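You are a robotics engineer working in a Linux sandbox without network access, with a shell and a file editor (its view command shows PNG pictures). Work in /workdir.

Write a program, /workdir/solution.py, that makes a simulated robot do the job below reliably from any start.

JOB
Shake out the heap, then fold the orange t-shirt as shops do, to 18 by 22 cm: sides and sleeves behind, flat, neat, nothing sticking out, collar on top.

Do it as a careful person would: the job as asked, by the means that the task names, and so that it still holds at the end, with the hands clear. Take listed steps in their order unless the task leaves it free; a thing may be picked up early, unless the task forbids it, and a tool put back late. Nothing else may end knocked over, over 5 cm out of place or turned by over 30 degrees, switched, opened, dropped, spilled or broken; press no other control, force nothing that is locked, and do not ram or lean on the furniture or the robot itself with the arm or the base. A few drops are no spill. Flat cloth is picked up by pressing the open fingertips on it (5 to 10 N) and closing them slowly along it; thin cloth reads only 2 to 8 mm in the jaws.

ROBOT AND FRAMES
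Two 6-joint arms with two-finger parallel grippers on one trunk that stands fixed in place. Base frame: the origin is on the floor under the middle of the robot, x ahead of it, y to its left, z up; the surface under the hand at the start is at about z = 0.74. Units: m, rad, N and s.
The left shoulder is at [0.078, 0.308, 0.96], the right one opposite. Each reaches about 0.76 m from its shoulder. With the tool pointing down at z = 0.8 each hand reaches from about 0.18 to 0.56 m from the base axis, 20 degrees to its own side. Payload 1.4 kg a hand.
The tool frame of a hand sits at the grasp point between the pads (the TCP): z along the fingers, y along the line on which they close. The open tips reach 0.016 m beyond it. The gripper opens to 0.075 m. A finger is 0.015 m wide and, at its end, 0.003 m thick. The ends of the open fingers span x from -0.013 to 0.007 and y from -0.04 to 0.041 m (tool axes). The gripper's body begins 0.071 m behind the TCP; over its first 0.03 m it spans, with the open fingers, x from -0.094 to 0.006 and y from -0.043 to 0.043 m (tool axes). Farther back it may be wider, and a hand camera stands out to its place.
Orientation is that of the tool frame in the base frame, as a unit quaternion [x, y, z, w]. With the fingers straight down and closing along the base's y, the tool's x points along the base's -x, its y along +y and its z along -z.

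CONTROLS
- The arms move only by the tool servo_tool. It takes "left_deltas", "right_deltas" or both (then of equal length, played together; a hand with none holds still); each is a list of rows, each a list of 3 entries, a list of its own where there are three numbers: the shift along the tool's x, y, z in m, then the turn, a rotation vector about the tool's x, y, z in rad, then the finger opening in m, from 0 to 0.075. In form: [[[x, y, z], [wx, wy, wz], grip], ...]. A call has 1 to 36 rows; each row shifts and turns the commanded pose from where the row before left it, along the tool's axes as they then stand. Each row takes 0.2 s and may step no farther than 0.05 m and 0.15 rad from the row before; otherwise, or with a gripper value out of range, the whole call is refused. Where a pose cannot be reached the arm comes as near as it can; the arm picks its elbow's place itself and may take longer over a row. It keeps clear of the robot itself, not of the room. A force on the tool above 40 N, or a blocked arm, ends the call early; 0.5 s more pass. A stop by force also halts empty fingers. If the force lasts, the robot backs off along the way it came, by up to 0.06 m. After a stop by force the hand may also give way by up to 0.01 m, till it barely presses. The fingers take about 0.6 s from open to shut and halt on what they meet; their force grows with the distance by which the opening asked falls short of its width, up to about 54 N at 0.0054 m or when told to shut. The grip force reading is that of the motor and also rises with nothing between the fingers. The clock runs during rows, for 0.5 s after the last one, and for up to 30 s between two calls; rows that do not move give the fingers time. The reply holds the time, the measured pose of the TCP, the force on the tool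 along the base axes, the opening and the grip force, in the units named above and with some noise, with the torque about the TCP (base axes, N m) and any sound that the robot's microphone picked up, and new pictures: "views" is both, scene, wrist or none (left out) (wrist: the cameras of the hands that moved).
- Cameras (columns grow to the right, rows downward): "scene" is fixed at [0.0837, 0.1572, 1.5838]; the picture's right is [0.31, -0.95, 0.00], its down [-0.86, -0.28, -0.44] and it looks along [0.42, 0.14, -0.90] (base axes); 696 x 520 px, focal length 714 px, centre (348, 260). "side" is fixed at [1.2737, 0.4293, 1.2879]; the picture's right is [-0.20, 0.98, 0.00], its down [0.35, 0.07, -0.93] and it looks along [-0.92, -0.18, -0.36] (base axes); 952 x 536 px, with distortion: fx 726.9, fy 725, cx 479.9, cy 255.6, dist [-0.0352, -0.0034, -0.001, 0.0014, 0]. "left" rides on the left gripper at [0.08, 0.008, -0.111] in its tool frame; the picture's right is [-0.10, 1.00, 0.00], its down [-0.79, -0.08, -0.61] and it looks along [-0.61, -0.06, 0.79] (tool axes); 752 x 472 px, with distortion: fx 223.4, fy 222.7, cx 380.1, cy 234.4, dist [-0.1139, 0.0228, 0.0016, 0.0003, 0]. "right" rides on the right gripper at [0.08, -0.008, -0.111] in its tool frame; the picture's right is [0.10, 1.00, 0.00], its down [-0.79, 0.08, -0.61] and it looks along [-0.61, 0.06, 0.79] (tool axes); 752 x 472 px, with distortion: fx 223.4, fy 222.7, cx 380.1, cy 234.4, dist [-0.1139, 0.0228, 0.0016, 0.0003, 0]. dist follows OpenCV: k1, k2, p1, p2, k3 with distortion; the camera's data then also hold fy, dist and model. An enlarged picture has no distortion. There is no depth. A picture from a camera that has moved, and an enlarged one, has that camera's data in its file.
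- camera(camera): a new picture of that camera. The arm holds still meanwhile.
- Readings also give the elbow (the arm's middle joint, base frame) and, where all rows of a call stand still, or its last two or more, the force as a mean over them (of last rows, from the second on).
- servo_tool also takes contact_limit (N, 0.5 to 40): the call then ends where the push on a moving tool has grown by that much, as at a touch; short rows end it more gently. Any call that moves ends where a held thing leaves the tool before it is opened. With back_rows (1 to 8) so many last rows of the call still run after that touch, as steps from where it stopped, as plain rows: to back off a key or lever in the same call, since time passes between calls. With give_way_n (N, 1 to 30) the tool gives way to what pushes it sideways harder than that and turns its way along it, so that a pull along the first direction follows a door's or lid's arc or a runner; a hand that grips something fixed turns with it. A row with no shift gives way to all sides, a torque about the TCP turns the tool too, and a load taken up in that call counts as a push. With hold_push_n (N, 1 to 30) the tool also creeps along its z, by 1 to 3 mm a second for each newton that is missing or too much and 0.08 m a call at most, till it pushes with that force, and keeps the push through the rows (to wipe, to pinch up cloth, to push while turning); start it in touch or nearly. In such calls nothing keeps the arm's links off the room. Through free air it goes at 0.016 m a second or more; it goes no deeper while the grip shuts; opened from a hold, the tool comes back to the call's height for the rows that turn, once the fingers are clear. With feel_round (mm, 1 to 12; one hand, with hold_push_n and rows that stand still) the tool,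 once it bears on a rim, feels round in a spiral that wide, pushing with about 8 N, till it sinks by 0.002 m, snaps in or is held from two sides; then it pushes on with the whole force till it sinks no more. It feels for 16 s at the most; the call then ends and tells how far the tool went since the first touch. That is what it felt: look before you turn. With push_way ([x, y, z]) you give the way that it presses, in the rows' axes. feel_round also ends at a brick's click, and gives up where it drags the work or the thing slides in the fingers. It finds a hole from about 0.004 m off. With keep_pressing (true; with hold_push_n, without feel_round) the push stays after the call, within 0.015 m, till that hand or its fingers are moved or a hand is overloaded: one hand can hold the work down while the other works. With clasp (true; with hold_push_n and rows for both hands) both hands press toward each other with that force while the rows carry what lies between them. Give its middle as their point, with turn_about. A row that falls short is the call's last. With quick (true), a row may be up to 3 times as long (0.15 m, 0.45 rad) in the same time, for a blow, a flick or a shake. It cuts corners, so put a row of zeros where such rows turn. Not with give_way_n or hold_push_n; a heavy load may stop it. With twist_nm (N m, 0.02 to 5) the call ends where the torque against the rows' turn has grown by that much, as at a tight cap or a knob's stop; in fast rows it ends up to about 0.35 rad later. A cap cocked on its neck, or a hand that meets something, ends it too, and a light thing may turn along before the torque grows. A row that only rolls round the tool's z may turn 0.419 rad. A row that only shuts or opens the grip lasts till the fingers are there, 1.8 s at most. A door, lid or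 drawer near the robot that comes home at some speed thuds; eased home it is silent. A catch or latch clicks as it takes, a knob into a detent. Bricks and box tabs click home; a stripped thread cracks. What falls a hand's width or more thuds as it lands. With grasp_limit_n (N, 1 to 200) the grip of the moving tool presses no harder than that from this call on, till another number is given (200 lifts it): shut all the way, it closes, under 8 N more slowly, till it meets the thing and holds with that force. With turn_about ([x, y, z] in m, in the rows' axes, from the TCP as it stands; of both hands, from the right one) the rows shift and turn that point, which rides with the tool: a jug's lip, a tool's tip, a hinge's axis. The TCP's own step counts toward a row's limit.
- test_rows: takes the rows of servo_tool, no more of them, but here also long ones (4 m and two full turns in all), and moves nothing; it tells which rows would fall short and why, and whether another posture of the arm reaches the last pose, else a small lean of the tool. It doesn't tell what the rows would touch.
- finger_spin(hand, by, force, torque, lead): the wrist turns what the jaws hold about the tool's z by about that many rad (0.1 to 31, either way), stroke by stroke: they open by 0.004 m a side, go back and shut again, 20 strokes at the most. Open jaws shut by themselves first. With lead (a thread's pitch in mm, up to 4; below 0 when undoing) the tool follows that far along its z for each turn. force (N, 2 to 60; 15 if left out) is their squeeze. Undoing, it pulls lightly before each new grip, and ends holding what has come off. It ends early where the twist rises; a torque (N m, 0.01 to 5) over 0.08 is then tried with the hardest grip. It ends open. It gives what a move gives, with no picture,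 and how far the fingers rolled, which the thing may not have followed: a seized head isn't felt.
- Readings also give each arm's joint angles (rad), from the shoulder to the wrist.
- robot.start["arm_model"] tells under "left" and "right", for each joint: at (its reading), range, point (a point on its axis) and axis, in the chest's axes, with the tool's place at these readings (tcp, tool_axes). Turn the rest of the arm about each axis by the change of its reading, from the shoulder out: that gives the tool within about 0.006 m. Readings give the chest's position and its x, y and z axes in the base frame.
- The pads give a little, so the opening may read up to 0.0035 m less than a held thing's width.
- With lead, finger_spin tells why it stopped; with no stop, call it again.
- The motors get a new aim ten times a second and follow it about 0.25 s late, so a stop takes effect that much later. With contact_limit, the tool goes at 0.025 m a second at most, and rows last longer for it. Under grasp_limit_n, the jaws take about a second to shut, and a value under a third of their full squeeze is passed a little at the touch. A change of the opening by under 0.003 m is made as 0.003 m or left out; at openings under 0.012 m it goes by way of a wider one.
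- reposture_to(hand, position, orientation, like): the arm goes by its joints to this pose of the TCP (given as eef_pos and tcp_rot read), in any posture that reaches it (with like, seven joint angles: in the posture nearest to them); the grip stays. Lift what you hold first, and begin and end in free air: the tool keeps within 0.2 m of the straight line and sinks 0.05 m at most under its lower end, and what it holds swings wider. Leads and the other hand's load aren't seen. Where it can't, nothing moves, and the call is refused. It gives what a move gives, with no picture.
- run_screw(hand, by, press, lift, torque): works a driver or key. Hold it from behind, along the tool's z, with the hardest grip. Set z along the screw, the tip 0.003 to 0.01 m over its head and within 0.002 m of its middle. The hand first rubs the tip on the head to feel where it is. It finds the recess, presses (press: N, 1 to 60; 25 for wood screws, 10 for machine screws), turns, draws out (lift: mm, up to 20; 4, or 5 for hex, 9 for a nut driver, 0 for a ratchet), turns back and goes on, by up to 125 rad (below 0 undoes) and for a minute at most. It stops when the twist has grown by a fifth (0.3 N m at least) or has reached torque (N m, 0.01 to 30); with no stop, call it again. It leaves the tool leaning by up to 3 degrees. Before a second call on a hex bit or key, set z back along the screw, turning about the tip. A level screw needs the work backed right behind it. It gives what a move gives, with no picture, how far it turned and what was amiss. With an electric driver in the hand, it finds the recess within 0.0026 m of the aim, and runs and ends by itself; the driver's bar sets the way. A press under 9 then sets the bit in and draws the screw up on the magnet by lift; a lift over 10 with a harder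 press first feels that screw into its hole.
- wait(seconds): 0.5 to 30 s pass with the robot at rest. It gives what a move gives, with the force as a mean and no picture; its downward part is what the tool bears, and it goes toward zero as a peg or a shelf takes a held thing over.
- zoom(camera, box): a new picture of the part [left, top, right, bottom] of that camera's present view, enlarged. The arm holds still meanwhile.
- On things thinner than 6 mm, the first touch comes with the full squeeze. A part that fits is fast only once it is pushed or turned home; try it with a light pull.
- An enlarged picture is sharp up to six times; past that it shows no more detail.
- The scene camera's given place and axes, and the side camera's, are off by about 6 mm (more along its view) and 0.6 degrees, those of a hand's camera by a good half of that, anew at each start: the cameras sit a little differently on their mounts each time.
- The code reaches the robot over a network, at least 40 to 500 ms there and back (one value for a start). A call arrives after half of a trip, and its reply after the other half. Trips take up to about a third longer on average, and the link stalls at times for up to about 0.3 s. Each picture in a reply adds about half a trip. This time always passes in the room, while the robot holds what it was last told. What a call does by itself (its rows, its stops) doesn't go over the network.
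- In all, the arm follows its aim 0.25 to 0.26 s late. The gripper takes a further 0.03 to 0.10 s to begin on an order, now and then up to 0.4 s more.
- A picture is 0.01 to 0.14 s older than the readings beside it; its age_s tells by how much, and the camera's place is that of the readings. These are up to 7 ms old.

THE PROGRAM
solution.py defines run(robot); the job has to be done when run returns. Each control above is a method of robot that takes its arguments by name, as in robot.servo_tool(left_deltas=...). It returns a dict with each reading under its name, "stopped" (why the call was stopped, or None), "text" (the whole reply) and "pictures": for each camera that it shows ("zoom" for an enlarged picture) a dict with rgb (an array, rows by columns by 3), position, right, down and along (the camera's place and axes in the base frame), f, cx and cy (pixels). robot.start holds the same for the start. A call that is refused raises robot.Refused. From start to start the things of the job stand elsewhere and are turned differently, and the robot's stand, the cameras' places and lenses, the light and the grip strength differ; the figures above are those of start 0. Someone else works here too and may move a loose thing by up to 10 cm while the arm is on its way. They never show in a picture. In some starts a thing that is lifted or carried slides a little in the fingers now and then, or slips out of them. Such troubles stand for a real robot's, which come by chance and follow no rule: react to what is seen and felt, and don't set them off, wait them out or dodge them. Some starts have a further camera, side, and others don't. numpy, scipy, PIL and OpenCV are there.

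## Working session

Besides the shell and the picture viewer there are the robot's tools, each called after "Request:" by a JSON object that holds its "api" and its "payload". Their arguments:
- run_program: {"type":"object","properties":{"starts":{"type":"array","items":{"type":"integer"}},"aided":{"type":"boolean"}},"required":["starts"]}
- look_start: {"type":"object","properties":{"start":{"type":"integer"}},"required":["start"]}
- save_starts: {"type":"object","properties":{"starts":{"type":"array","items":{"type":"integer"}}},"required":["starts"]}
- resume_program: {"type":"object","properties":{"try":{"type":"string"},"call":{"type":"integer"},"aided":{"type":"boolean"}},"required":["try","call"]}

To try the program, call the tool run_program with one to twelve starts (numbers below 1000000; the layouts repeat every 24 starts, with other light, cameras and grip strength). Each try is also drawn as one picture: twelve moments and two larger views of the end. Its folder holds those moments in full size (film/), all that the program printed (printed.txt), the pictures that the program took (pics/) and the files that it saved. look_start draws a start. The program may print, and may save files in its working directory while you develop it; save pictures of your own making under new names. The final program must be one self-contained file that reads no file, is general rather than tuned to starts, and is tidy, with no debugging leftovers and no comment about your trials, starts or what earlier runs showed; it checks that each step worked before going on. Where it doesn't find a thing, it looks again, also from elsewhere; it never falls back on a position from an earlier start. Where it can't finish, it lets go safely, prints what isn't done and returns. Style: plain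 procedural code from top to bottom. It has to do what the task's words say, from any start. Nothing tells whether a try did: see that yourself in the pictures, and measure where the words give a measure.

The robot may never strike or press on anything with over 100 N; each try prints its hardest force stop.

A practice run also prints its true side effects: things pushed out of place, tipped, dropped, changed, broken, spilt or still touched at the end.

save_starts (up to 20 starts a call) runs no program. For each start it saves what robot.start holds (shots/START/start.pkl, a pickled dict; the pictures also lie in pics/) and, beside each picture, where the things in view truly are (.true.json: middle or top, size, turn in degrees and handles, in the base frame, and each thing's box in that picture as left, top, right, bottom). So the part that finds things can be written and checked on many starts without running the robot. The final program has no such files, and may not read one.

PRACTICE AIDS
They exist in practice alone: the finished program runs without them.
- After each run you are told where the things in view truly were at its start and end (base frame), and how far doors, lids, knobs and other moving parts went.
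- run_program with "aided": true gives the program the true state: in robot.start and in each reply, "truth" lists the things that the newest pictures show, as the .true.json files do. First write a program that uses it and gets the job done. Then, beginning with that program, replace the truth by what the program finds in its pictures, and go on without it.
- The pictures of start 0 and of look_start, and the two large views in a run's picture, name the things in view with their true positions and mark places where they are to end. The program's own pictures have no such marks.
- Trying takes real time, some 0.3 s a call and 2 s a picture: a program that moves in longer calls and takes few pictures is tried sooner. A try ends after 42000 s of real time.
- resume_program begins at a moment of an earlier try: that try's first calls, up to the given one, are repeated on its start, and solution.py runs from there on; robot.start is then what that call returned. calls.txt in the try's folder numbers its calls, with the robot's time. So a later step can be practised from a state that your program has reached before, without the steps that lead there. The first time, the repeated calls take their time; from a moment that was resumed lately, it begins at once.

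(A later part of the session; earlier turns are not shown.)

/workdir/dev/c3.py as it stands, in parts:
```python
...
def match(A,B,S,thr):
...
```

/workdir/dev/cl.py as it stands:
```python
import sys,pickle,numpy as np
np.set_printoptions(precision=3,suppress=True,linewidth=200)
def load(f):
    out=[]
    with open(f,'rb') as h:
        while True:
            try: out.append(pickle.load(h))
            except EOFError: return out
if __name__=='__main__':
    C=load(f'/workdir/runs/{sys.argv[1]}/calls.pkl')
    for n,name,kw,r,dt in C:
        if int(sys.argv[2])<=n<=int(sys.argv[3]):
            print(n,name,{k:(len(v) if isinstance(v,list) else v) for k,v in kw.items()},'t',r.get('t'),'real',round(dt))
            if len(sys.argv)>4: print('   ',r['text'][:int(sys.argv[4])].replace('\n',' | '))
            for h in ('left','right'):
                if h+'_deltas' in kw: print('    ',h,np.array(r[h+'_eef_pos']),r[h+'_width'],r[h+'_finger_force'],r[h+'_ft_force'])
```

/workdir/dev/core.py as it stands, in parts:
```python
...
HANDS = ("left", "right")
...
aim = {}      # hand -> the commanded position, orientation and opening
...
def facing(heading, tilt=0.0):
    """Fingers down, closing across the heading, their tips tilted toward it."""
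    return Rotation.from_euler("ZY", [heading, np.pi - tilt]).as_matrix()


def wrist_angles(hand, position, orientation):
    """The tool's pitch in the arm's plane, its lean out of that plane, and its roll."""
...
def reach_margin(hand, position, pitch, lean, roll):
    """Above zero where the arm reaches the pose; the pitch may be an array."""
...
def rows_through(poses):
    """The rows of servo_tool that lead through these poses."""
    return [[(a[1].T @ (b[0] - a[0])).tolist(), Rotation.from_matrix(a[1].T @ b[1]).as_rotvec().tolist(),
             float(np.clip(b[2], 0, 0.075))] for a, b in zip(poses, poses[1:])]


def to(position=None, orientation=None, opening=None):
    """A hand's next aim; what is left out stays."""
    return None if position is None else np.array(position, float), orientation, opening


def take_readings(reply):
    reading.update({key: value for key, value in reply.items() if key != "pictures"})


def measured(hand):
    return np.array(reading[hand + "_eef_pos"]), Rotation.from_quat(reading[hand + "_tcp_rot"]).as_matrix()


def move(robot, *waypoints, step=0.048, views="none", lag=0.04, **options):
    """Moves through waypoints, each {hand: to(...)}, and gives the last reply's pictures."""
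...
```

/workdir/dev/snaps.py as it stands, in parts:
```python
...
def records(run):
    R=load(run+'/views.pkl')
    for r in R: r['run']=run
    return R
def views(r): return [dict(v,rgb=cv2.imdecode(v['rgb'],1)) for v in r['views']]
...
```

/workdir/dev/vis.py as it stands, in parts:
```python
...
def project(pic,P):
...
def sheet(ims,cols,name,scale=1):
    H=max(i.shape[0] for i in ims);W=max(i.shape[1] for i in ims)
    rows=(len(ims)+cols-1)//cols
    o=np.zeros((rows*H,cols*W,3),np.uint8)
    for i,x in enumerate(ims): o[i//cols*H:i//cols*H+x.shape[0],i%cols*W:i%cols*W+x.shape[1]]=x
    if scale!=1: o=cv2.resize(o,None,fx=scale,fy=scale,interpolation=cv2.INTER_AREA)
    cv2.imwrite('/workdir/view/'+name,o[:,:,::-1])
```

View /workdir/view/a.png

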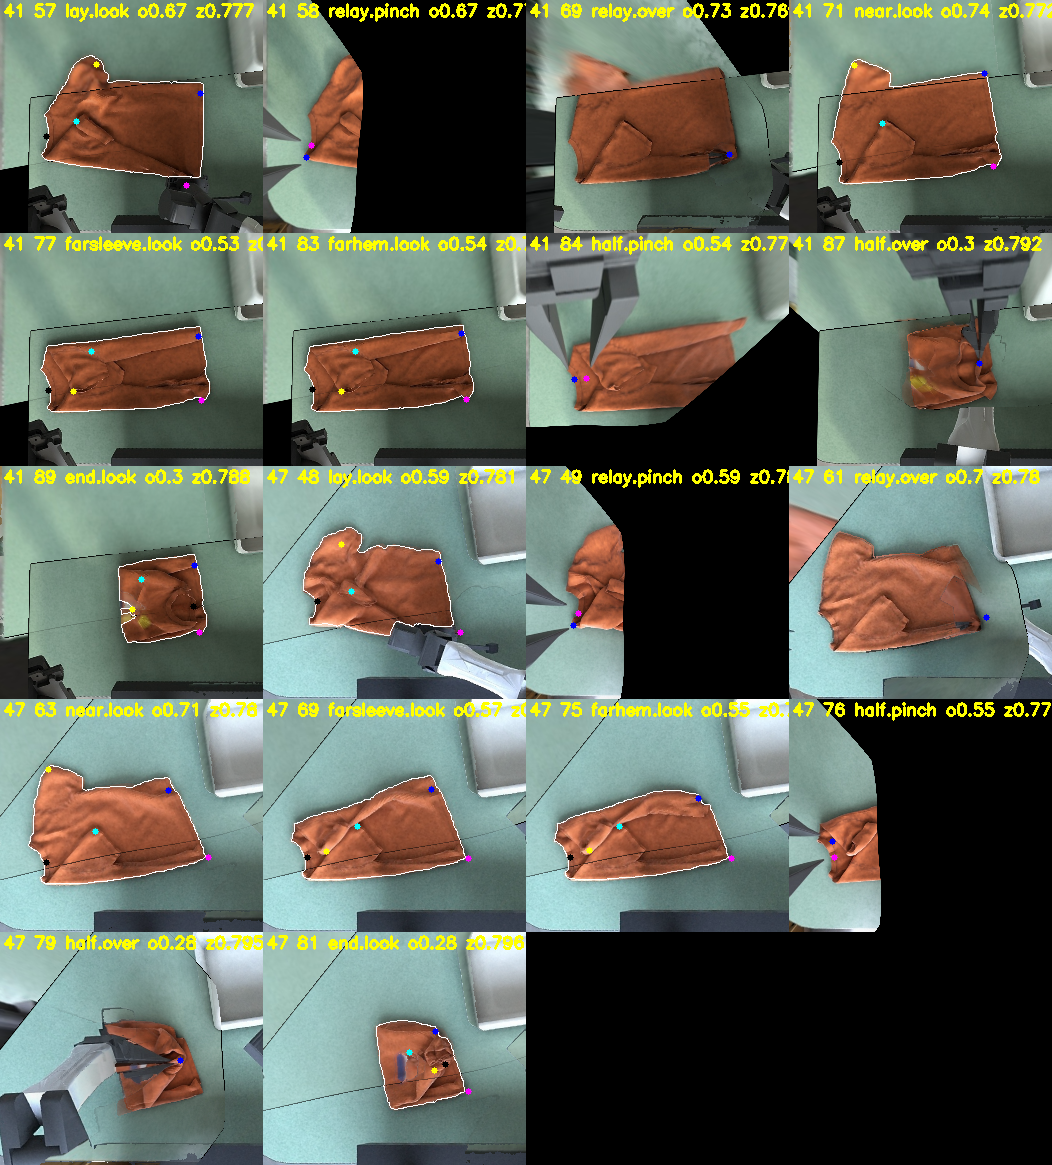

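```bash
cd /workdir/dev; ls /workdir/runs/010_start41/film; python - <<'E'
import snaps,cv2,numpy as np
from vis import sheet
ims=[]
for run in ('41','47'):
    R=snaps.records('/workdir/runs/010_start'+run)
    for r in R:
        if r['tag'] in('half.over','end.look'):
            for v in snaps.views(r):
                if v['camera']=='scene':
                    import core
                    c=core.project(v,np.array([[0.37,0.33,0.75]]))[0].astype(int)
                    im=v['rgb'][max(c[1]-130,0):c[1]+130,max(c[0]-160,0):c[0]+160]; ims.append(cv2.resize(im,(640,520),interpolation=cv2.INTER_CUBIC))
sheet(ims,2,'a.png',1)
E
python snaps.py b.png 5 0.65 '010_start4[36]' '(lay|near|farsleeve|farhem|end|smooth|setback).look' 0.08 0.72 0.05 0.75
```

```text
00_0s.png
01_25s.png
02_39s.png
03_61s.png
04_76s.png
05_96s.png
06_116s.png
07_148s.png
08_169s.png
09_203s.png
10_222s.png
11_244s.png
```

View /workdir/view/a.png

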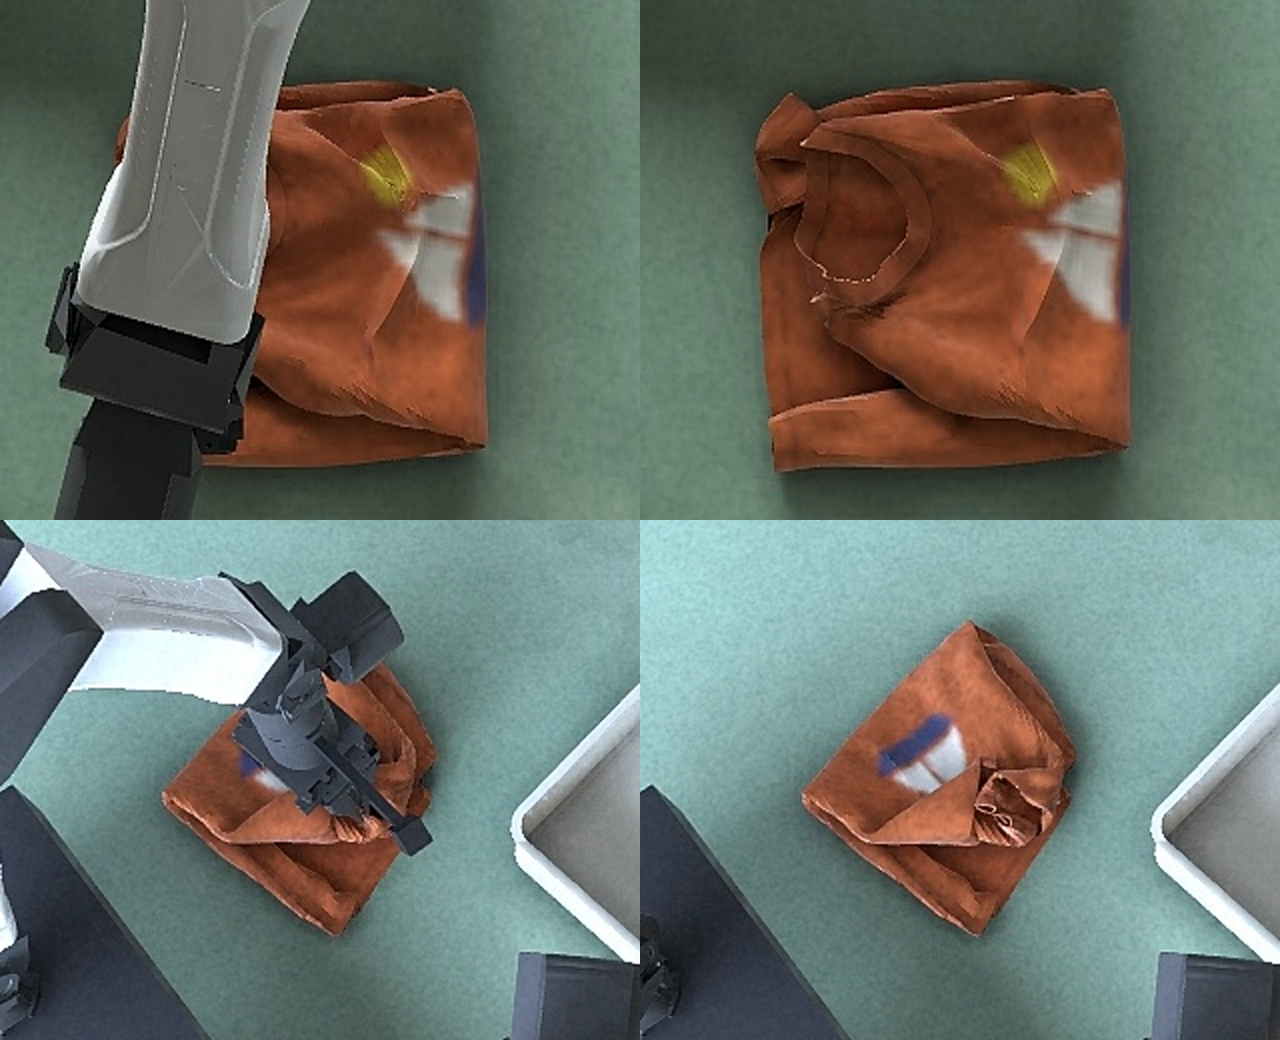

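View /workdir/view/b.png

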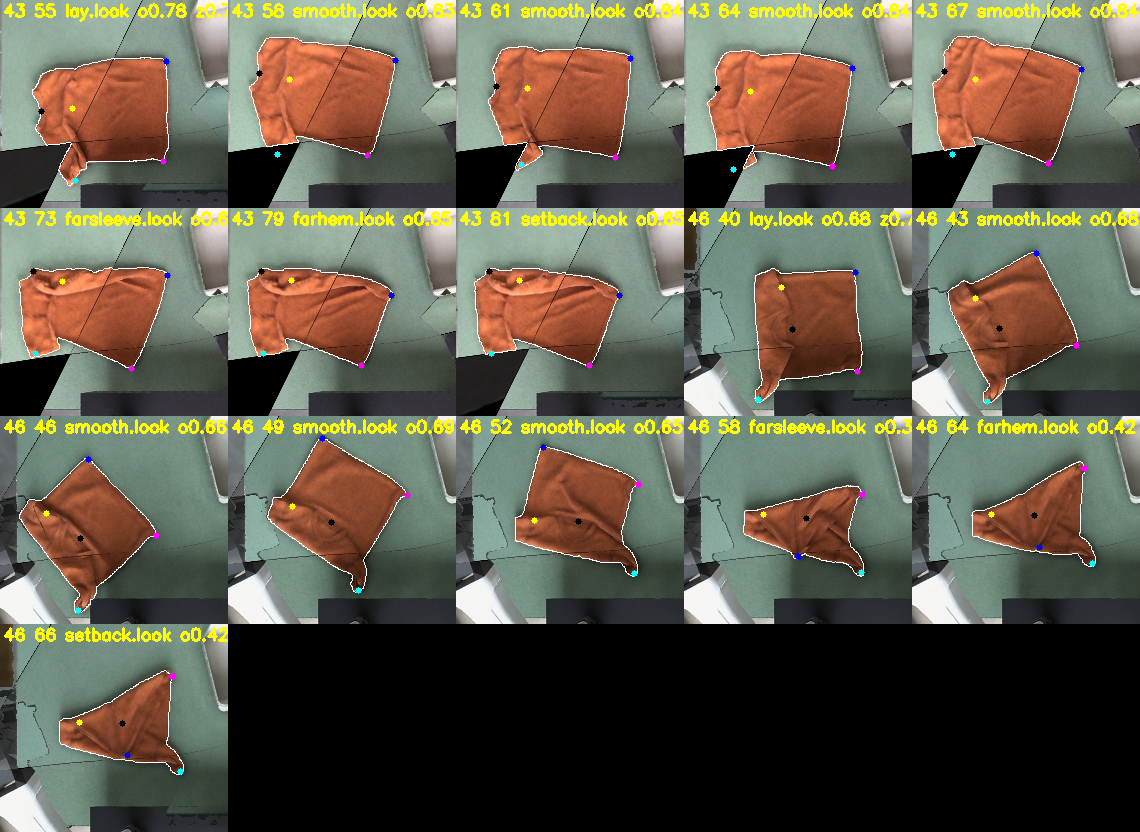

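```bash
cd /workdir/dev; python - <<'E'
import snaps,cv2,numpy as np,core
from vis import sheet
ims=[]
for run in ('37','41','43','46','47'):
    R=snaps.records('/workdir/runs/010_start'+run)
    for r in R:
        if r['tag']=='side.hang':
            for v in snaps.views(r):
                im=cv2.resize(v['rgb'],(470,295),interpolation=cv2.INTER_AREA); cv2.putText(im,run+' '+str(r['n'])+' '+v['camera'],(3,16),0,0.55,(255,255,0),2); ims.append(im)
sheet(ims,3,'a.png',1)
E
python snaps.py b.png 5 0.55 '010_start*' '(pair|toggle).look' 0.1 0.66 -0.35 0.5
```

```text
(no output)
```

View /workdir/view/a.png

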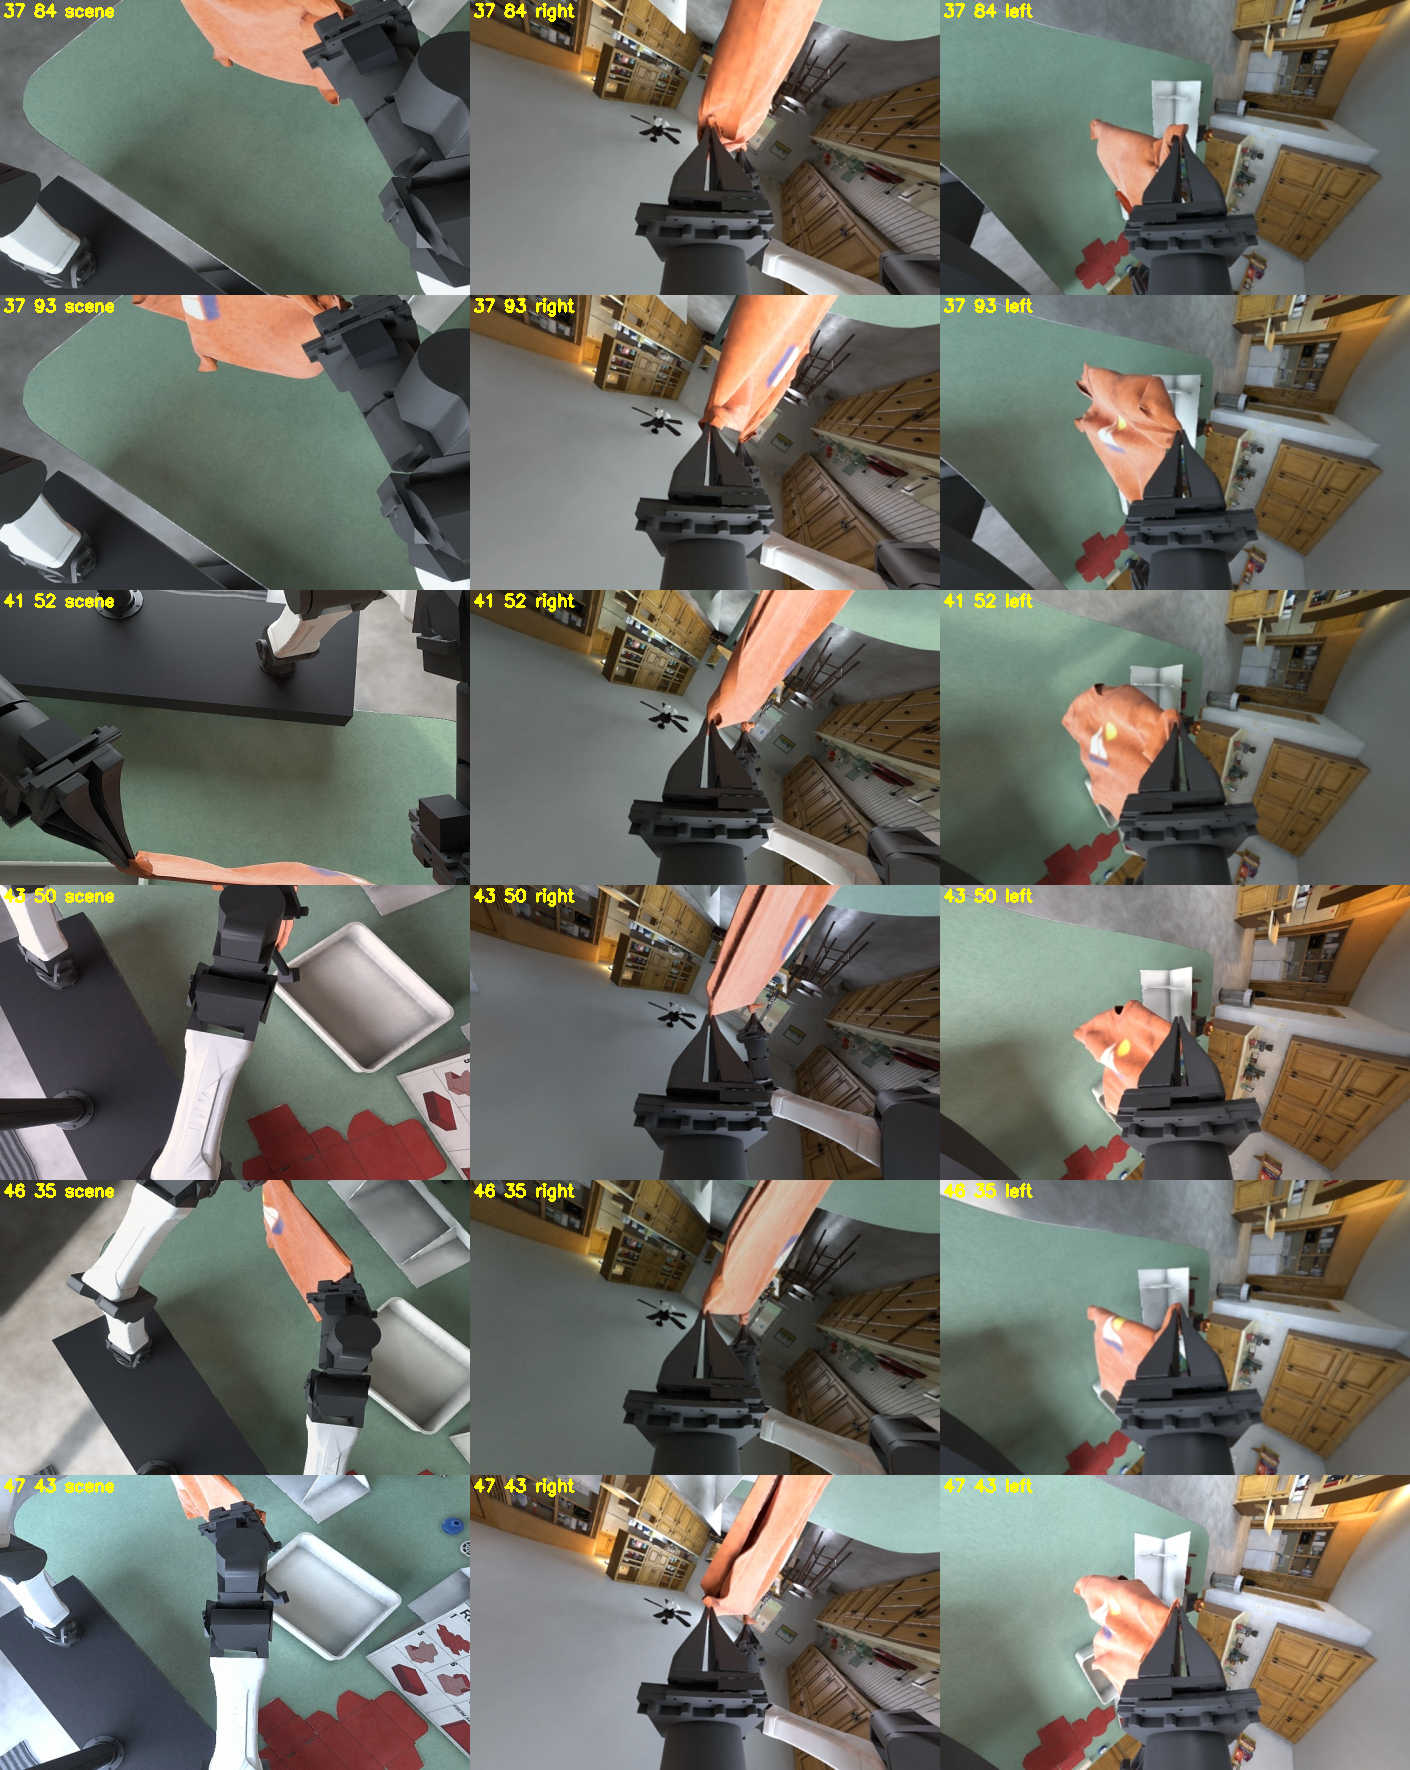

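View /workdir/view/b.png

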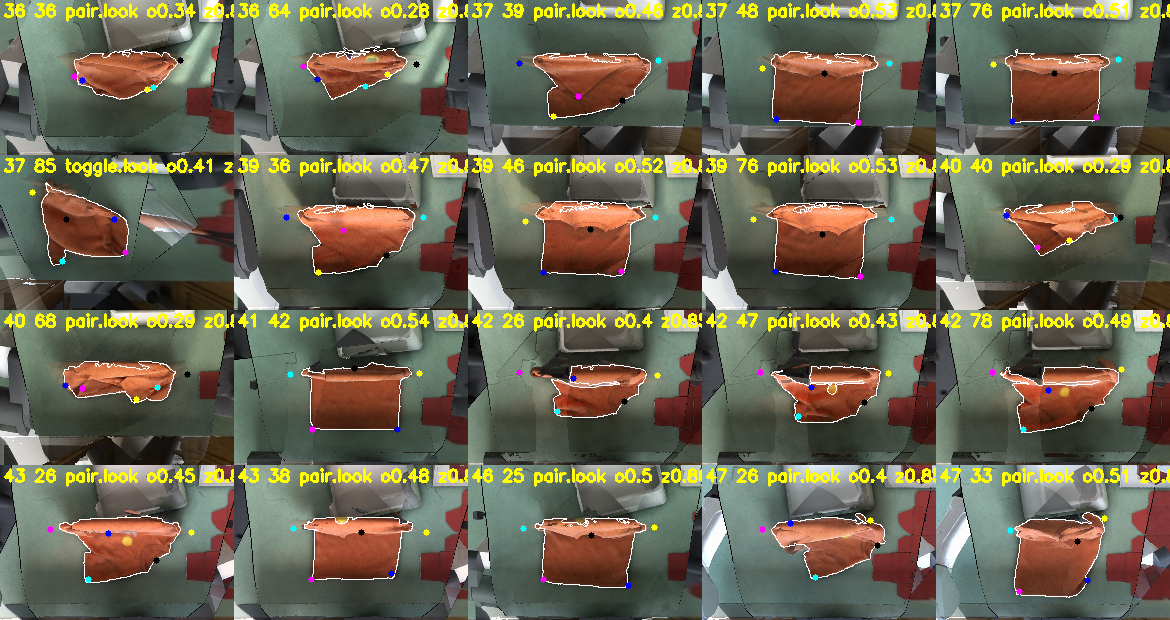

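```bash
cd /workdir/dev; grep -E "closed|holds|width|pinch" /workdir/runs/010_start47/log.txt | cut -c1-170 | head -24; echo; grep -E "closed|pinch|STOPPED" /workdir/runs/010_start42/log.txt | cut -c1-260 | sed -n 5,6p; python cl.py 010_start42 27 30 420 2>/dev/null || python cl.py /workdir/runs/010_start42 27 30 420; grep -h SHORT /workdir/runs/010_start37/log.txt | tail -1; cat cl.py
```

```text
[10 t34.3]   pinch right [0.336 0.138] moved [2. 0.] agreed 62.0 shift [  3.057 -10.75   -6.487]
[12 t37.1]   closed right bite 0.036 -0.004 head -4 tilt 0.36 off 0 lag [ 3.712  5.012 25.088] 6.1 w 0.0034 54.0
[17 t54.1]   pinch left [0.27  0.157] moved [3.6 2.8] agreed 100.0 shift [ 2.088  4.249 -4.228]
[19 t61.9]   closed left bite 0.036 -0.004 head 15 tilt 0.04 off 0 lag [ 1.225 -3.619  7.796] 5.8 w 0.0038 6.9
[26 t74.2]    holds left [0.129 0.027 0.281 0.394 0.434]
[26 t74.2]    holds right [0.348 0.441 0.325 0.088 0.133]
[28 t78.7]   pinch left [0.25 0.1 ] moved [ 5.6 -2.8] agreed 32.0 shift [-3.287 10.051 -4.163]
[30 t82.2]   closed left bite 0.032 -0.004 head -118 tilt 0.04 off 0 lag [ 0.23  -1.717 10.379] 7.4 w 0.002 54.3
[33 t90.1]    holds left [0.368 0.26  0.023 0.367 0.261]
[33 t90.1]    holds right [0.237 0.411 0.355 0.089 0.125]
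[35 t96.0]   pinch right [0.192 0.207] moved [-6.   6.4] agreed 14.0 shift [ 6.168 -6.237 -7.799]
[37 t103.5]   closed right bite 0.032 -0.004 head -30 tilt 0.52 off 79 lag [-0.36   7.295 28.608] 7.0 w 0.0027 11.3
[43 t114.2]    holds left [0.473 0.338 0.02  0.466 0.252]
[43 t114.2]    holds right [0.316 0.044 0.327 0.511 0.393]
[49 t132.3]   pinch left [0.302 0.626] moved [-4.8 -2.4] agreed 86.0 shift [ 9.19   3.508 -4.766]
[51 t135.6]   closed left bite 0.03 0.012 head -264 tilt 0.04 off 0 lag [ 1.233  0.643 11.2  ] 4.5 w 0.003 54.4
[57 t143.6] width 0.4358
[64 t161.4]   pinch left [0.543 0.617] moved [-1.2  3.2] agreed 70.0 shift [ 4.647  6.441 -6.048]
[66 t164.2]   closed left bite 0.032 -0.003 head -262 tilt 0.6 off 0 lag [ 5.44   5.694 22.413] 5.9 w 0.0018 53.9
[70 t176.3]   pinch left [0.514 0.302] moved [-2.  0.] agreed 96.0 shift [ 4.534  7.212 -3.073]
[72 t183.7]   closed left bite 0.032 -0.003 head -262 tilt 0.04 off 0 lag [ 1.88   1.816 13.96 ] 5.8 w 0.0021 28.1
[78 t202.2]   closed left bite 0.044 0.0 head -261 tilt 0.04 off 0 lag [ 1.362  0.959 13.524] 5.7 w 0.0049 5.7

[28 t73.2]   pinch left [0.283 0.18 ] moved [8.4 0.4] agreed 43.0 shift [3.365 2.416 3.309]
[29 t73.2] STOPPED stopped in row 3 (left hand): the force on the tool passed its limit at 40 N (the readings are from after the stop); the commanded pose is now the measured one
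27 servo_tool {'views': 'none', 'left_deltas': 3} t 70.3 real 55
    t: 70.3 | left_eef_pos: [0.4273, 0.3105, 0.9188] | left_tcp_rot: [0.605, 0.797, -0.006, 0.001] | left_ft_force: [2.9, -0.2, -1.3] | left_wrist_torque: [-0.08, -0.05, 0.03] | left_width: 0.0406 | left_finger_force: 0.1 | left_joint angles: [0.079, 0.438, 0.0, 1.529, 1.176, 1.56, -1.218] | left_elbow: [0.1921, 0.2901, 1.1989] | right_eef_pos: [0.4325, -0.1856, 0.8613] | right_tcp_rot: [-0.605, 0.796, 0.004, 0.007] | right_ft_force: [-2.1, -
     left [0.427 0.31  0.919] 0.0406 0.1 [2.9, -0.2, -1.3]
28 servo_tool {'views': 'wrist', 'left_deltas': 11} t 73.2 real 96
    t: 73.2 | left_eef_pos: [0.2957, 0.1654, 0.8114] | left_tcp_rot: [0.922, 0.386, 0.014, 0.0] | left_ft_force: [0.2, 0.5, 1.1] | left_wrist_torque: [0.03, 0.06, 0.03] | left_width: 0.0285 | left_finger_force: 0.0 | left_joint angles: [0.696, 0.201, 0.0, 2.339, 0.588, 1.597, -1.653] | left_elbow: [0.116, 0.253, 1.2191] | right_eef_pos: [0.4326, -0.1859, 0.8613] | right_tcp_rot: [-0.604, 0.797, 0.004, 0.007] | right_ft_force: [-1.6, 0.5, 0.4]
     left [0.296 0.165 0.811] 0.0285 0.0 [0.2, 0.5, 1.1]
29 servo_tool {'views': 'none', 'left_deltas': 3} t 74.9 real 64
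    t: 74.9 | left_eef_pos: [0.3037, 0.1621, 0.7581] | left_tcp_rot: [0.925, 0.381, 0.016, 0.003] | left_ft_force: [1.0, -1.4, 1.3] | left_wrist_torque: [0.01, 0.02, 0.01] | left_width: 0.0285 | left_finger_force: 0.0 | left_joint angles: [0.688, 0.396, 0.0, 2.374, 0.353, 1.597, -1.672] | left_elbow: [0.1541, 0.223, 1.204] | right_eef_pos: [0.4334, -0.1848, 0.8614] | right_tcp_rot: [-0.605, 0.796, 0.004, 0.01] | right_ft_force: [0.2, 0.1, 0.3
     left [0.304 0.162 0.758] 0.0285 0.0 [1.0, -1.4, 1.3]
30 servo_tool {'views': 'none', 'left_deltas': 3, 'right_deltas': 3} t 81.0 real 238
    t: 81.0 | left_eef_pos: [0.3016, 0.165, 0.8163] | left_tcp_rot: [0.924, 0.381, 0.013, -0.005] | left_ft_force: [0.1, -1.0, -1.2] | left_wrist_torque: [-0.06, -0.04, 0.01] | left_width: 0.0402 | left_finger_force: 0.0 | left_joint angles: [0.684, 0.208, 0.0, 2.306, 0.623, 1.599, -1.676] | left_elbow: [0.118, 0.2531, 1.2177] | right_eef_pos: [0.4321, -0.1855, 0.9169] | right_tcp_rot: [-0.605, 0.796, 0.005, 0.006] | right_ft_force: [-2.2, 0.
     left [0.302 0.165 0.816] 0.0402 0.0 [0.1, -1.0, -1.2]
     right [ 0.432 -0.185  0.917] 0.0398 0.1 [-2.2, 0.2, -1.8]
[97 t248.3] SHORT right hand out of reach, approached as far as the arm can: row 1 (row 1: the arm can't take that pose from this posture; short by 0.0 m and 0.052 rad)
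import sys,pickle,numpy as np
np.set_printoptions(precision=3,suppress=True,linewidth=200)
def load(f):
    out=[]
    with open(f,'rb') as h:
        while True:
            try: out.append(pickle.load(h))
            except EOFError: return out
if __name__=='__main__':
    C=load(f'/workdir/runs/{sys.argv[1]}/calls.pkl')
    for n,name,kw,r,dt in C:
        if int(sys.argv[2])<=n<=int(sys.argv[3]):
            print(n,name,{k:(len(v) if isinstance(v,list) else v) for k,v in kw.items()},'t',r.get('t'),'real',round(dt))
            if len(sys.argv)>4: print('   ',r['text'][:int(sys.argv[4])].replace('\n',' | '))
            for h in ('left','right'):
                if h+'_deltas' in kw: print('    ',h,np.array(r[h+'_eef_pos']),r[h+'_width'],r[h+'_finger_force'],r[h+'_ft_force'])
```

```bash
cd /workdir/dev; python - <<'E'
import glob,numpy as np
from cl import load
np.set_printoptions(precision=3,suppress=True,linewidth=200)
C=load('/workdir/runs/010_start41/calls.pkl'); t=0; out=[]
for c in C:
    n=len(next(v for k,v in c[2].items() if k.endswith('deltas'))); out.append(f"{c[0]}:{n}r{c[2].get('views')[0]} {c[3]['t']-t-0.2*n:.1f}"); t=c[3]['t']
print(' | '.join(out))
rows=[]
for run in sorted(glob.glob('/workdir/runs/010_start*')):
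    C=load(run+'/calls.pkl')
    for a,b in zip(C,C[1:]):
        for h in('left','right'):
            d=b[2].get(h+'_deltas')
            if d and len(d)==1 and d[0][2]==0 and a[3][h+'_width']>0.02:
                rows.append((b[3]['t']-a[3]['t'],a[3][h+'_ft_force'][2],b[3][h+'_width']*1000,b[3][h+'_finger_force'],np.linalg.norm(d[0][0])*1000,np.linalg.norm(d[0][1]),a[3][h+'_eef_pos'][2],b[3][h+'_eef_pos'][2]))
rows=np.array(rows); print(len(rows)); print(rows[np.argsort(rows[:,0])][::4])
print(load('/workdir/runs/010_start41/calls.pkl')[73][3]['text'][:500])
E
```

```text
1:8rw 0.8 | 2:10rb 1.2 | 3:9rn 3.1 | 4:1rn 2.4 | 5:14rn 1.0 | 6:4rn 0.9 | 7:17rn 0.9 | 8:3rn 1.1 | 9:8rb 0.8 | 10:11rw 1.9 | 11:3rn 0.9 | 12:1rn 1.1 | 13:2rn 0.9 | 14:5rw 0.8 | 15:3rn 1.1 | 16:9rb 0.8 | 17:5rn 1.7 | 18:1rn 0.8 | 19:9rw 0.9 | 20:3rn 1.2 | 21:1rn 5.7 | 22:15rn 0.9 | 23:4rn 0.9 | 24:17rn 0.9 | 25:3rn 1.1 | 26:8rb 0.8 | 27:17rw 1.6 | 28:3rn 1.2 | 29:1rn 5.7 | 30:23rn 0.8 | 31:4rn 0.9 | 32:16rn 0.9 | 33:7rb 0.9 | 34:15rw 1.8 | 35:3rn 1.7 | 36:1rn 1.0 | 37:16rn 0.9 | 38:1rn 0.9 | 39:1rn 0.9 | 40:1rn 0.8 | 41:4rn 0.8 | 42:12rb 1.1 | 43:3rn 2.1 | 44:11rw 0.9 | 45:5rn 1.7 | 46:1rn 5.8 | 47:12rn 0.9 | 48:1rn 0.9 | 49:1rn 0.9 | 50:1rn 0.9 | 51:4rn 1.0 | 52:2rb 0.9 | 53:6rn 1.7 | 54:19rn 0.9 | 55:14rb 0.9 | 56:3rn 1.5 | 57:10rb 0.8 | 58:13rw 1.4 | 59:4rn 1.1 | 60:1rn 5.7 | 61:9rn 1.0 | 62:1rn 0.9 | 63:1rn 0.9 | 64:1rn 0.8 | 65:4rn 0.9 | 66:5rn 1.0 | 67:15rn 0.8 | 68:4rn 1.1 | 69:6rb 0.9 | 70:3rn 1.5 | 71:11rb 0.9 | 72:12rw 1.6 | 73:4rn 1.1 | 74:1rn 5.7 | 75:14rb 1.0 | 76:3rn 1.5 | 77:13rb 0.9 | 78:13rw 1.3 | 79:4rn 1.1 | 80:1rn 1.5 | 81:6rb 0.9 | 82:3rn 1.5 | 83:13rb 1.0 | 84:9rw 1.3 | 85:4rn 1.1 | 86:1rn 1.3 | 87:14rb 1.0 | 88:3rn 1.7 | 89:9rb 0.8
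74
[[ 1.     7.5    3.9   58.1    0.     0.     0.759  0.759]
 [ 1.1   12.5    2.    49.7    0.     0.     0.768  0.758]
 [ 1.1    6.1    3.4   54.     0.     0.     0.767  0.767]
 [ 1.3    0.2    0.    39.     0.     0.     0.791  0.789]
 [ 1.5    5.5    3.    51.7    0.     0.     0.76   0.76 ]
 [ 1.6   12.3    1.9   58.5    0.     0.     0.756  0.756]
 [ 1.7    6.7    3.8   51.2    0.     0.     0.759  0.759]
 [ 1.9    1.     8.    45.4    0.     0.     0.802  0.8  ]
 [ 2.3    1.2    9.    54.1    0.     0.     0.801  0.799]
 [ 2.4    0.7    9.    57.7    0.     0.     0.802  0.799]
 [ 2.6    2.5    8.2   58.     0.     0.     0.804  0.802]
 [ 5.6   13.7    2.3   29.3    0.     0.     0.755  0.755]
 [ 5.6    6.7    3.1    6.2    0.     0.     0.757  0.757]
 [ 5.6    5.9    4.3   13.7    0.     0.     0.759  0.759]
 [ 5.7    5.8    3.8    6.9    0.     0.     0.758  0.758]
 [ 5.7    9.9    2.7   11.5    0.     0.     0.76   0.76 ]
 [ 5.8    7.     2.7   11.3    0.     0.     0.771  0.771]
 [ 5.9   14.5    6.8   16.5    0.     0.     0.767  0.766]
 [ 6.     5.7    3.8   13.4    0.     0.     0.769  0.769]]
t: 203.0
left_eef_pos: [0.5429, 0.571, 0.7564]
left_tcp_rot: [0.7, -0.647, -0.225, -0.202]
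left_ft_force: [-3.1, -1.4, 4.9]
left_mean force: [-2.52, -1.29, 5.43]
left_wrist_torque: [0.0, -0.03, 0.01]
left_width: 0.003
left_finger_force: 22.6
left_joint angles: [-0.408, 1.253, 0.0, 0.768, 0.908, 2.15, 1.178]
left_elbow: [0.309, 0.4069, 1.043]
right_eef_pos: [0.3317, -0.0773, 1.0728]
right_tcp_rot: [0.833, -0.54, 0.024, -0.12]
right_ft_force: [0.1, -0.5, -0.8]
right_mean force: [-0.33, -0.08, -0.9
```

```bash
cd /workdir/dev; cat > exp7.py <<'E'

import pickle
def run(robot):
    take_readings(robot.start)
    for hand in HANDS:
        aim[hand] = measured(hand) + (0.0,)
    move(robot, {'left': to((0.40, 0.25, 0.85), facing(-0.8, 0.2), 0.03), 'right': to((0.28, -0.05, 0.85), facing(1.0, 0.2), 0.03)})
    def pose(x, y, h, t):
        R = facing(np.radians(h), t); return np.array([x, y, 0.735]) - 0.016 * R[:, 2], R, 0.03
    def probe(key, paths):
        try: text = robot.test_rows(**{h + '_deltas': rows_through([aim[h]] + paths[h]) for h in paths})['text']
        except robot.Refused as e: text = 'REFUSED ' + str(e)
        with open('probe.pkl', 'ab') as f: pickle.dump((key, paths, text), f)
    for h in (-30, 0, 30, 60, 90, 120, 150, 170):
        for t in (-0.3, 0.0, 0.3, 0.6):
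            probe(('beam', h, t), {'right': [pose(x, -0.05, h, t) for x in np.arange(0.34, 0.135, -0.008)]})
    for y in (0.24, 0.05, -0.15):
        for lh in (-90, -67, -45, -22):
            for lt in (0.0, 0.3, 0.6):
                for rh, rt in ((45, 0.0), (45, 0.3), (67, 0.3), (90, 0.3), (45, 0.6), (67, 0.6), (90, 0.6)):
                    L = [pose(0.245 + d, y, lh, lt) for d in np.arange(0.2, 0.095, -0.01)]; R = pose(0.245, y, rh, rt)
                    if reach_margin('right', R[0], *wrist_angles('right', *R[:2])) < 0 or reach_margin('left', L[5][0], *wrist_angles('left', *L[5][:2])) < 0: continue
                    probe(('pair', y, lh, lt, rh, rt), {'left': L, 'right': [R] * len(L)})
E
cat core.py exp7.py > ../solution.py; python - <<'E'
import glob,numpy as np
from cl import load
for run in sorted(glob.glob('/workdir/runs/010_start*')):
    C=load(run+'/calls.pkl'); d=[b[3]['t']-a[3]['t']-0.2*len(next(v for k,v in b[2].items() if k.endswith('deltas'))) for a,b in zip(C,C[1:])]
    F=[(round(b[3][h+'_finger_force']),round(c[3][h+'_finger_force'])) for a,b,c in zip(C,C[1:],C[2:]) for h in('left','right') if len(b[2].get(h+'_deltas',[]))==1 and b[3]['t']-a[3]['t']>5]
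    print(run[-7:],round(np.percentile(d,10),2),F)
E
```

```text
start36 0.7 [(8, 7), (16, 14)]
start37 0.6 [(8, 7), (25, 24), (10, 7), (14, 11), (29, 28), (25, 24)]
start38 0.98 []
start39 0.7 [(7, 59), (14, 13), (7, 7), (12, 11)]
start40 0.7 [(8, 7), (16, 16), (8, 54)]
start41 0.8 [(16, 14), (5, 51), (19, 18), (8, 7), (23, 22)]
start42 0.7 [(8, 6), (16, 14), (15, 14)]
start43 0.6 [(6, 53), (23, 20), (20, 20)]
start44 1.27 []
start45 1.16 []
start46 0.9 [(13, 11), (13, 12)]
start47 0.7 [(7, 6), (11, 9), (28, 28), (6, 54)]
```

Request:
{"api": "run_program", "payload": {"starts": [0], "aided": true}}

```text
start 0: the program ran to its end; ended at 22 s after 181 calls; force stops 0; side effects: none; picture: runs/011_start0/film.png
truly, at the start (base frame, m): orange t-shirt middle [0.417, 0.351, 0.772], its own corners (two of the hem, then the upper outer ends) [[0.496, 0.355, 0.741], [0.424, 0.346, 0.741], [0.368, 0.449, 0.741], [0.472, 0.274, 0.741]], the middle of its top edge [0.333, 0.373, 0.745], 20% lying open; red mailer left inner wall middle [0.34, -0.158, 0.741], turned to 0.0 degrees (shut 90.0, open 0.0); red mailer left wall top middle [0.34, -0.193, 0.741], turned to 0.0 degrees (shut 90.0, open 0.0); red mailer left outer wall middle [0.34, -0.229, 0.741], turned to -0.0 degrees (shut 90.0, open 0.0); red mailer left front ear middle [0.255, -0.241, 0.741], turned to -0.0 degrees (shut 90.0, open 0.0); red mailer left back ear middle [0.425, -0.241, 0.741], turned to 0.0 degrees (shut 90.0, open 0.0); red mailer left lid wing middle [0.511, -0.249, 0.741], turned to 0.0 degrees (shut 90.0, open 0.0); enamel basin middle [0.654, 0.015, 0.78], turned -88.0 degrees; red mailer front wall middle [0.254, -0.35, 0.741], turned to 0.0 degrees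 (shut 90.0, open 0.0)
truly, at the end (base frame, m): orange t-shirt middle [0.417, 0.351, 0.772], its own corners (two of the hem, then the upper outer ends) [[0.496, 0.355, 0.741], [0.424, 0.346, 0.741], [0.368, 0.449, 0.741], [0.472, 0.274, 0.741]], the middle of its top edge [0.333, 0.373, 0.745], 20% lying open; red mailer left inner wall middle [0.34, -0.158, 0.741], turned to 0.0 degrees (shut 90.0, open 0.0); red mailer left wall top middle [0.34, -0.193, 0.741], turned to 0.0 degrees (shut 90.0, open 0.0); red mailer left outer wall middle [0.34, -0.229, 0.741], turned to -0.0 degrees (shut 90.0, open 0.0); red mailer left front ear middle [0.255, -0.241, 0.741], turned to -0.0 degrees (shut 90.0, open 0.0); red mailer left back ear middle [0.425, -0.241, 0.741], turned to 0.0 degrees (shut 90.0, open 0.0); red mailer front wall middle [0.254, -0.35, 0.741], turned to 0.0 degrees (shut 90.0, open 0.0); red mailer middle [0.34, -0.35, 0.741], turned -90.0 degrees; red mailer left lid wing middle [0.511, -0.249, 0.741], turned to 0.0 degrees (shut 90.0, open 0.0); red mailer back wall middle [0.427, -0.35, 0.741], turned to -0.0 degrees (shut 90.0, open 0.0); enamel basin middle [0.654, 0.015, 0.78], turned -88.0 degrees; red mailer lid middle [0.511, -0.35, 0.741], turned to -0.0 degrees (shut 90.0, open 0.0); red mailer right front ear middle [0.255, -0.459, 0.741], turned to -0.0 degrees (shut 90.0, open 0.0); red mailer right outer wall middle [0.34, -0.471, 0.741], turned to -0.0 degrees (shut 90.0, open 0.0)
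truly, parts that move: red mailer left inner wall turns from 90 (shut) to 0 (open) degrees: 0 at the start, 0 to 0 on the way, 0 at the end; red mailer left wall top turns from 90 (shut) to 0 (open) degrees: 0 at the start, 0 to 0 on the way, 0 at the end; red mailer left outer wall turns from 90 (shut) to 0 (open) degrees: -0 at the start, -0 to -0 on the way, -0 at the end; red mailer left front ear turns from 90 (shut) to 0 (open) degrees: -0 at the start, -0 to -0 on the way, -0 at the end; red mailer left back ear turns from 90 (shut) to 0 (open) degrees: 0 at the start, 0 to 0 on the way, 0 at the end; red mailer left lid wing turns from 90 (shut) to 0 (open) degrees: 0 at the start, 0 to 0 on the way, 0 at the end; red mailer front wall turns from 90 (shut) to 0 (open) degrees: 0 at the start, 0 to 0 on the way, 0 at the end; red mailer back wall turns from 90 (shut) to 0 (open) degrees: -0 at the start, -0 to -0 on the way, -0 at the end
```

```bash
cd /workdir/dev; cat > pr.py <<'E'
import re,numpy as np
from cl import load
P=load('/workdir/runs/011_start0/probe.pkl')
def fails(text):
    out={}
    for line in text.split('\n'):
        m=re.match(r'(left|right) hand would fall short: row ([\d, ]+) \(row \d+: ([^;)]*)',line)
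        if m: out[m[1]]=([int(x)-1 for x in m[2].split(',')],m[3])
    return out
if __name__=='__main__':
  xs=np.arange(0.34,0.135,-0.008); line={}
  for key,paths,text in P:
    f=fails(text)
    if key[0]=='beam':
        s='none' if not f else f"{xs[f['right'][0][0]]+0.008:.3f}"+('' if 'body' in f['right'][1] else '?')
        if 'REF' in text: s='REF'
        line.setdefault(key[:2],[]).append(s)
    else:
        bad=sorted({k for v in f.values() for k in v[0]}); ok=[k for k in range(11) if k not in bad]
        why=''.join(sorted({h[0]+('o' if 'other' in v[1] else 'b' if 'body' in v[1] else 'r') for h,v in f.items()}))
        line.setdefault(key[:4],[]).append(f"R{key[4]},{key[5]}:"+(f"{20-max(ok)}" if ok else '--')+(why if not ok or 'b' in why or 'rr' in why else ''))
  for k,v in line.items(): print(k[1:],' '.join(v))
E
python pr.py
```

```text
(-30,) 0.172 0.244 0.292 0.316
(0,) 0.156 0.252 0.300 0.324
(30,) 0.172 0.244 0.284 0.308
(60,) 0.188 0.212 0.236 0.244
(90,) 0.204 0.212 0.212 0.212
(120,) 0.260 0.244 0.236 0.220
(150,) 0.284 0.268 0.244 0.348?
(170,) 0.292 0.348? 0.348? 0.348?
(0.24, -90, 0.0) R45,0.6:--rb R67,0.6:10 R90,0.6:10
(0.24, -90, 0.3) R45,0.6:--rb R67,0.6:10 R90,0.6:10
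(0.24, -90, 0.6) R45,0.6:--rb R67,0.6:10 R90,0.6:10
(0.24, -67, 0.0) R45,0.6:--rb R67,0.6:10 R90,0.6:10
(0.24, -67, 0.3) R45,0.6:--rb R67,0.6:10 R90,0.6:10
(0.24, -67, 0.6) R45,0.6:--rb R67,0.6:10 R90,0.6:10
(0.24, -45, 0.0) R45,0.6:--rb R67,0.6:10 R90,0.6:10
(0.24, -45, 0.3) R45,0.6:--rb R67,0.6:10 R90,0.6:12
(0.24, -45, 0.6) R45,0.6:--rb R67,0.6:13 R90,0.6:15
(0.24, -22, 0.0) R45,0.6:--rb R67,0.6:10 R90,0.6:10
(0.24, -22, 0.3) R45,0.6:--rb R67,0.6:10 R90,0.6:12
(0.24, -22, 0.6) R45,0.6:--rb R67,0.6:17 R90,0.6:20
(0.05, -90, 0.0) R45,0.0:15 R45,0.3:--rb R67,0.3:10 R90,0.3:10 R45,0.6:10lorb R67,0.6:10 R90,0.6:10
(0.05, -90, 0.3) R45,0.0:14 R45,0.3:10lorb R67,0.3:10 R90,0.3:10 R45,0.6:10lorb R67,0.6:10 R90,0.6:11
(0.05, -90, 0.6) R45,0.0:15 R45,0.3:--lorb R67,0.3:12 R90,0.3:12 R45,0.6:--rb R67,0.6:10 R90,0.6:10
(0.05, -67, 0.0) R45,0.0:13 R45,0.3:--rb R67,0.3:10 R90,0.3:10 R45,0.6:--rb R67,0.6:10 R90,0.6:10
(0.05, -67, 0.3) R45,0.0:15 R45,0.3:10lorb R67,0.3:11 R90,0.3:11 R45,0.6:10lorb R67,0.6:10 R90,0.6:11
(0.05, -67, 0.6) R45,0.0:19 R45,0.3:--lorb R67,0.3:16 R90,0.3:16 R45,0.6:--rb R67,0.6:10 R90,0.6:10
(0.05, -45, 0.0) R45,0.0:12 R45,0.3:--rb R67,0.3:10 R90,0.3:10 R45,0.6:--rb R67,0.6:10 R90,0.6:10
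(0.05, -45, 0.3) R45,0.0:16 R45,0.3:11lorb R67,0.3:11 R90,0.3:12 R45,0.6:10lorb R67,0.6:10 R90,0.6:12
(0.05, -45, 0.6) R45,0.0:--lo R45,0.3:18lorb R67,0.3:19 R90,0.3:19 R45,0.6:--rb R67,0.6:10 R90,0.6:11
(0.05, -22, 0.0) R45,0.0:14 R45,0.3:--rb R67,0.3:10 R90,0.3:10 R45,0.6:--rb R67,0.6:10 R90,0.6:10
(0.05, -22, 0.3) R45,0.0:16 R45,0.3:11lorb R67,0.3:11 R90,0.3:12 R45,0.6:10lorb R67,0.6:10 R90,0.6:13
(0.05, -22, 0.6) R45,0.0:10 R45,0.3:--lorb R67,0.3:--lo R90,0.3:--lo R45,0.6:14lorb R67,0.6:15 R90,0.6:17
(-0.15, -90, 0.6) R45,0.0:18 R45,0.3:11lorb R67,0.3:11 R90,0.3:11 R45,0.6:10lorb R67,0.6:10 R90,0.6:10
(-0.15, -67, 0.6) R45,0.0:--lo R45,0.3:14lorb R67,0.3:14 R90,0.3:14 R45,0.6:10lorb R67,0.6:10 R90,0.6:10
(-0.15, -45, 0.6) R45,0.0:--lo R45,0.3:17lorb R67,0.3:17 R90,0.3:18 R45,0.6:10lorb R67,0.6:10 R90,0.6:12
(-0.15, -22, 0.6) R45,0.0:--lo R45,0.3:--lorb R67,0.3:--lo R90,0.3:--lo R45,0.6:12lorb R67,0.6:13 R90,0.6:15
```

```bash
cd /workdir/dev; python - <<'E'
import glob,numpy as np
from cl import load
for run in ('010_start37','010_start41','010_start43','008_start29','011_start0'):
    C=load('/workdir/runs/'+run+'/calls.pkl') if run[:3]!='011' else []
    if not C: continue
    t=np.array([c[3]['t'] for c in C]); real=np.cumsum([c[4] for c in C]); k=np.searchsorted(t,np.arange(10,t[-1],18))
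    print(run,np.round(np.diff(real[k])/np.diff(t[k])))
E
for r in 004_start0 005_start0 005_start1 006_start2 011_start0; do echo $r $(stat -c %y /workdir/runs/$r/solution.py | cut -c12-19) $(stat -c %y /workdir/runs/$r | cut -c12-19) $(tail -1 /workdir/runs/$r/calls.txt | cut -c1-40); done
```

```text
010_start37 [64. 36. 36. 35. 30. 35. 15. 19. 15. 25. 33. 24. 30.]
010_start41 [73.  4. 60. 23. 36. 42. 33. 16. 19. 21. 27. 14.]
010_start43 [66. 46. 40. 37. 30. 23.  9. 10. 12. 11.]
008_start29 [35. 13. 28. 28.  9. 15. 11. 13. 10. 20. 18. 43.]
004_start0 04:33:26 04:36:39 7 12.4 s camera
005_start0 04:39:54 04:54:39 29 43.5 s camera
005_start1 04:39:56 04:42:07 53 63.2 s zoom
006_start2 04:56:50 05:19:34 36 51.4 s zoom
011_start0 10:16:34 10:18:35 181 21.4 s test_rows
```

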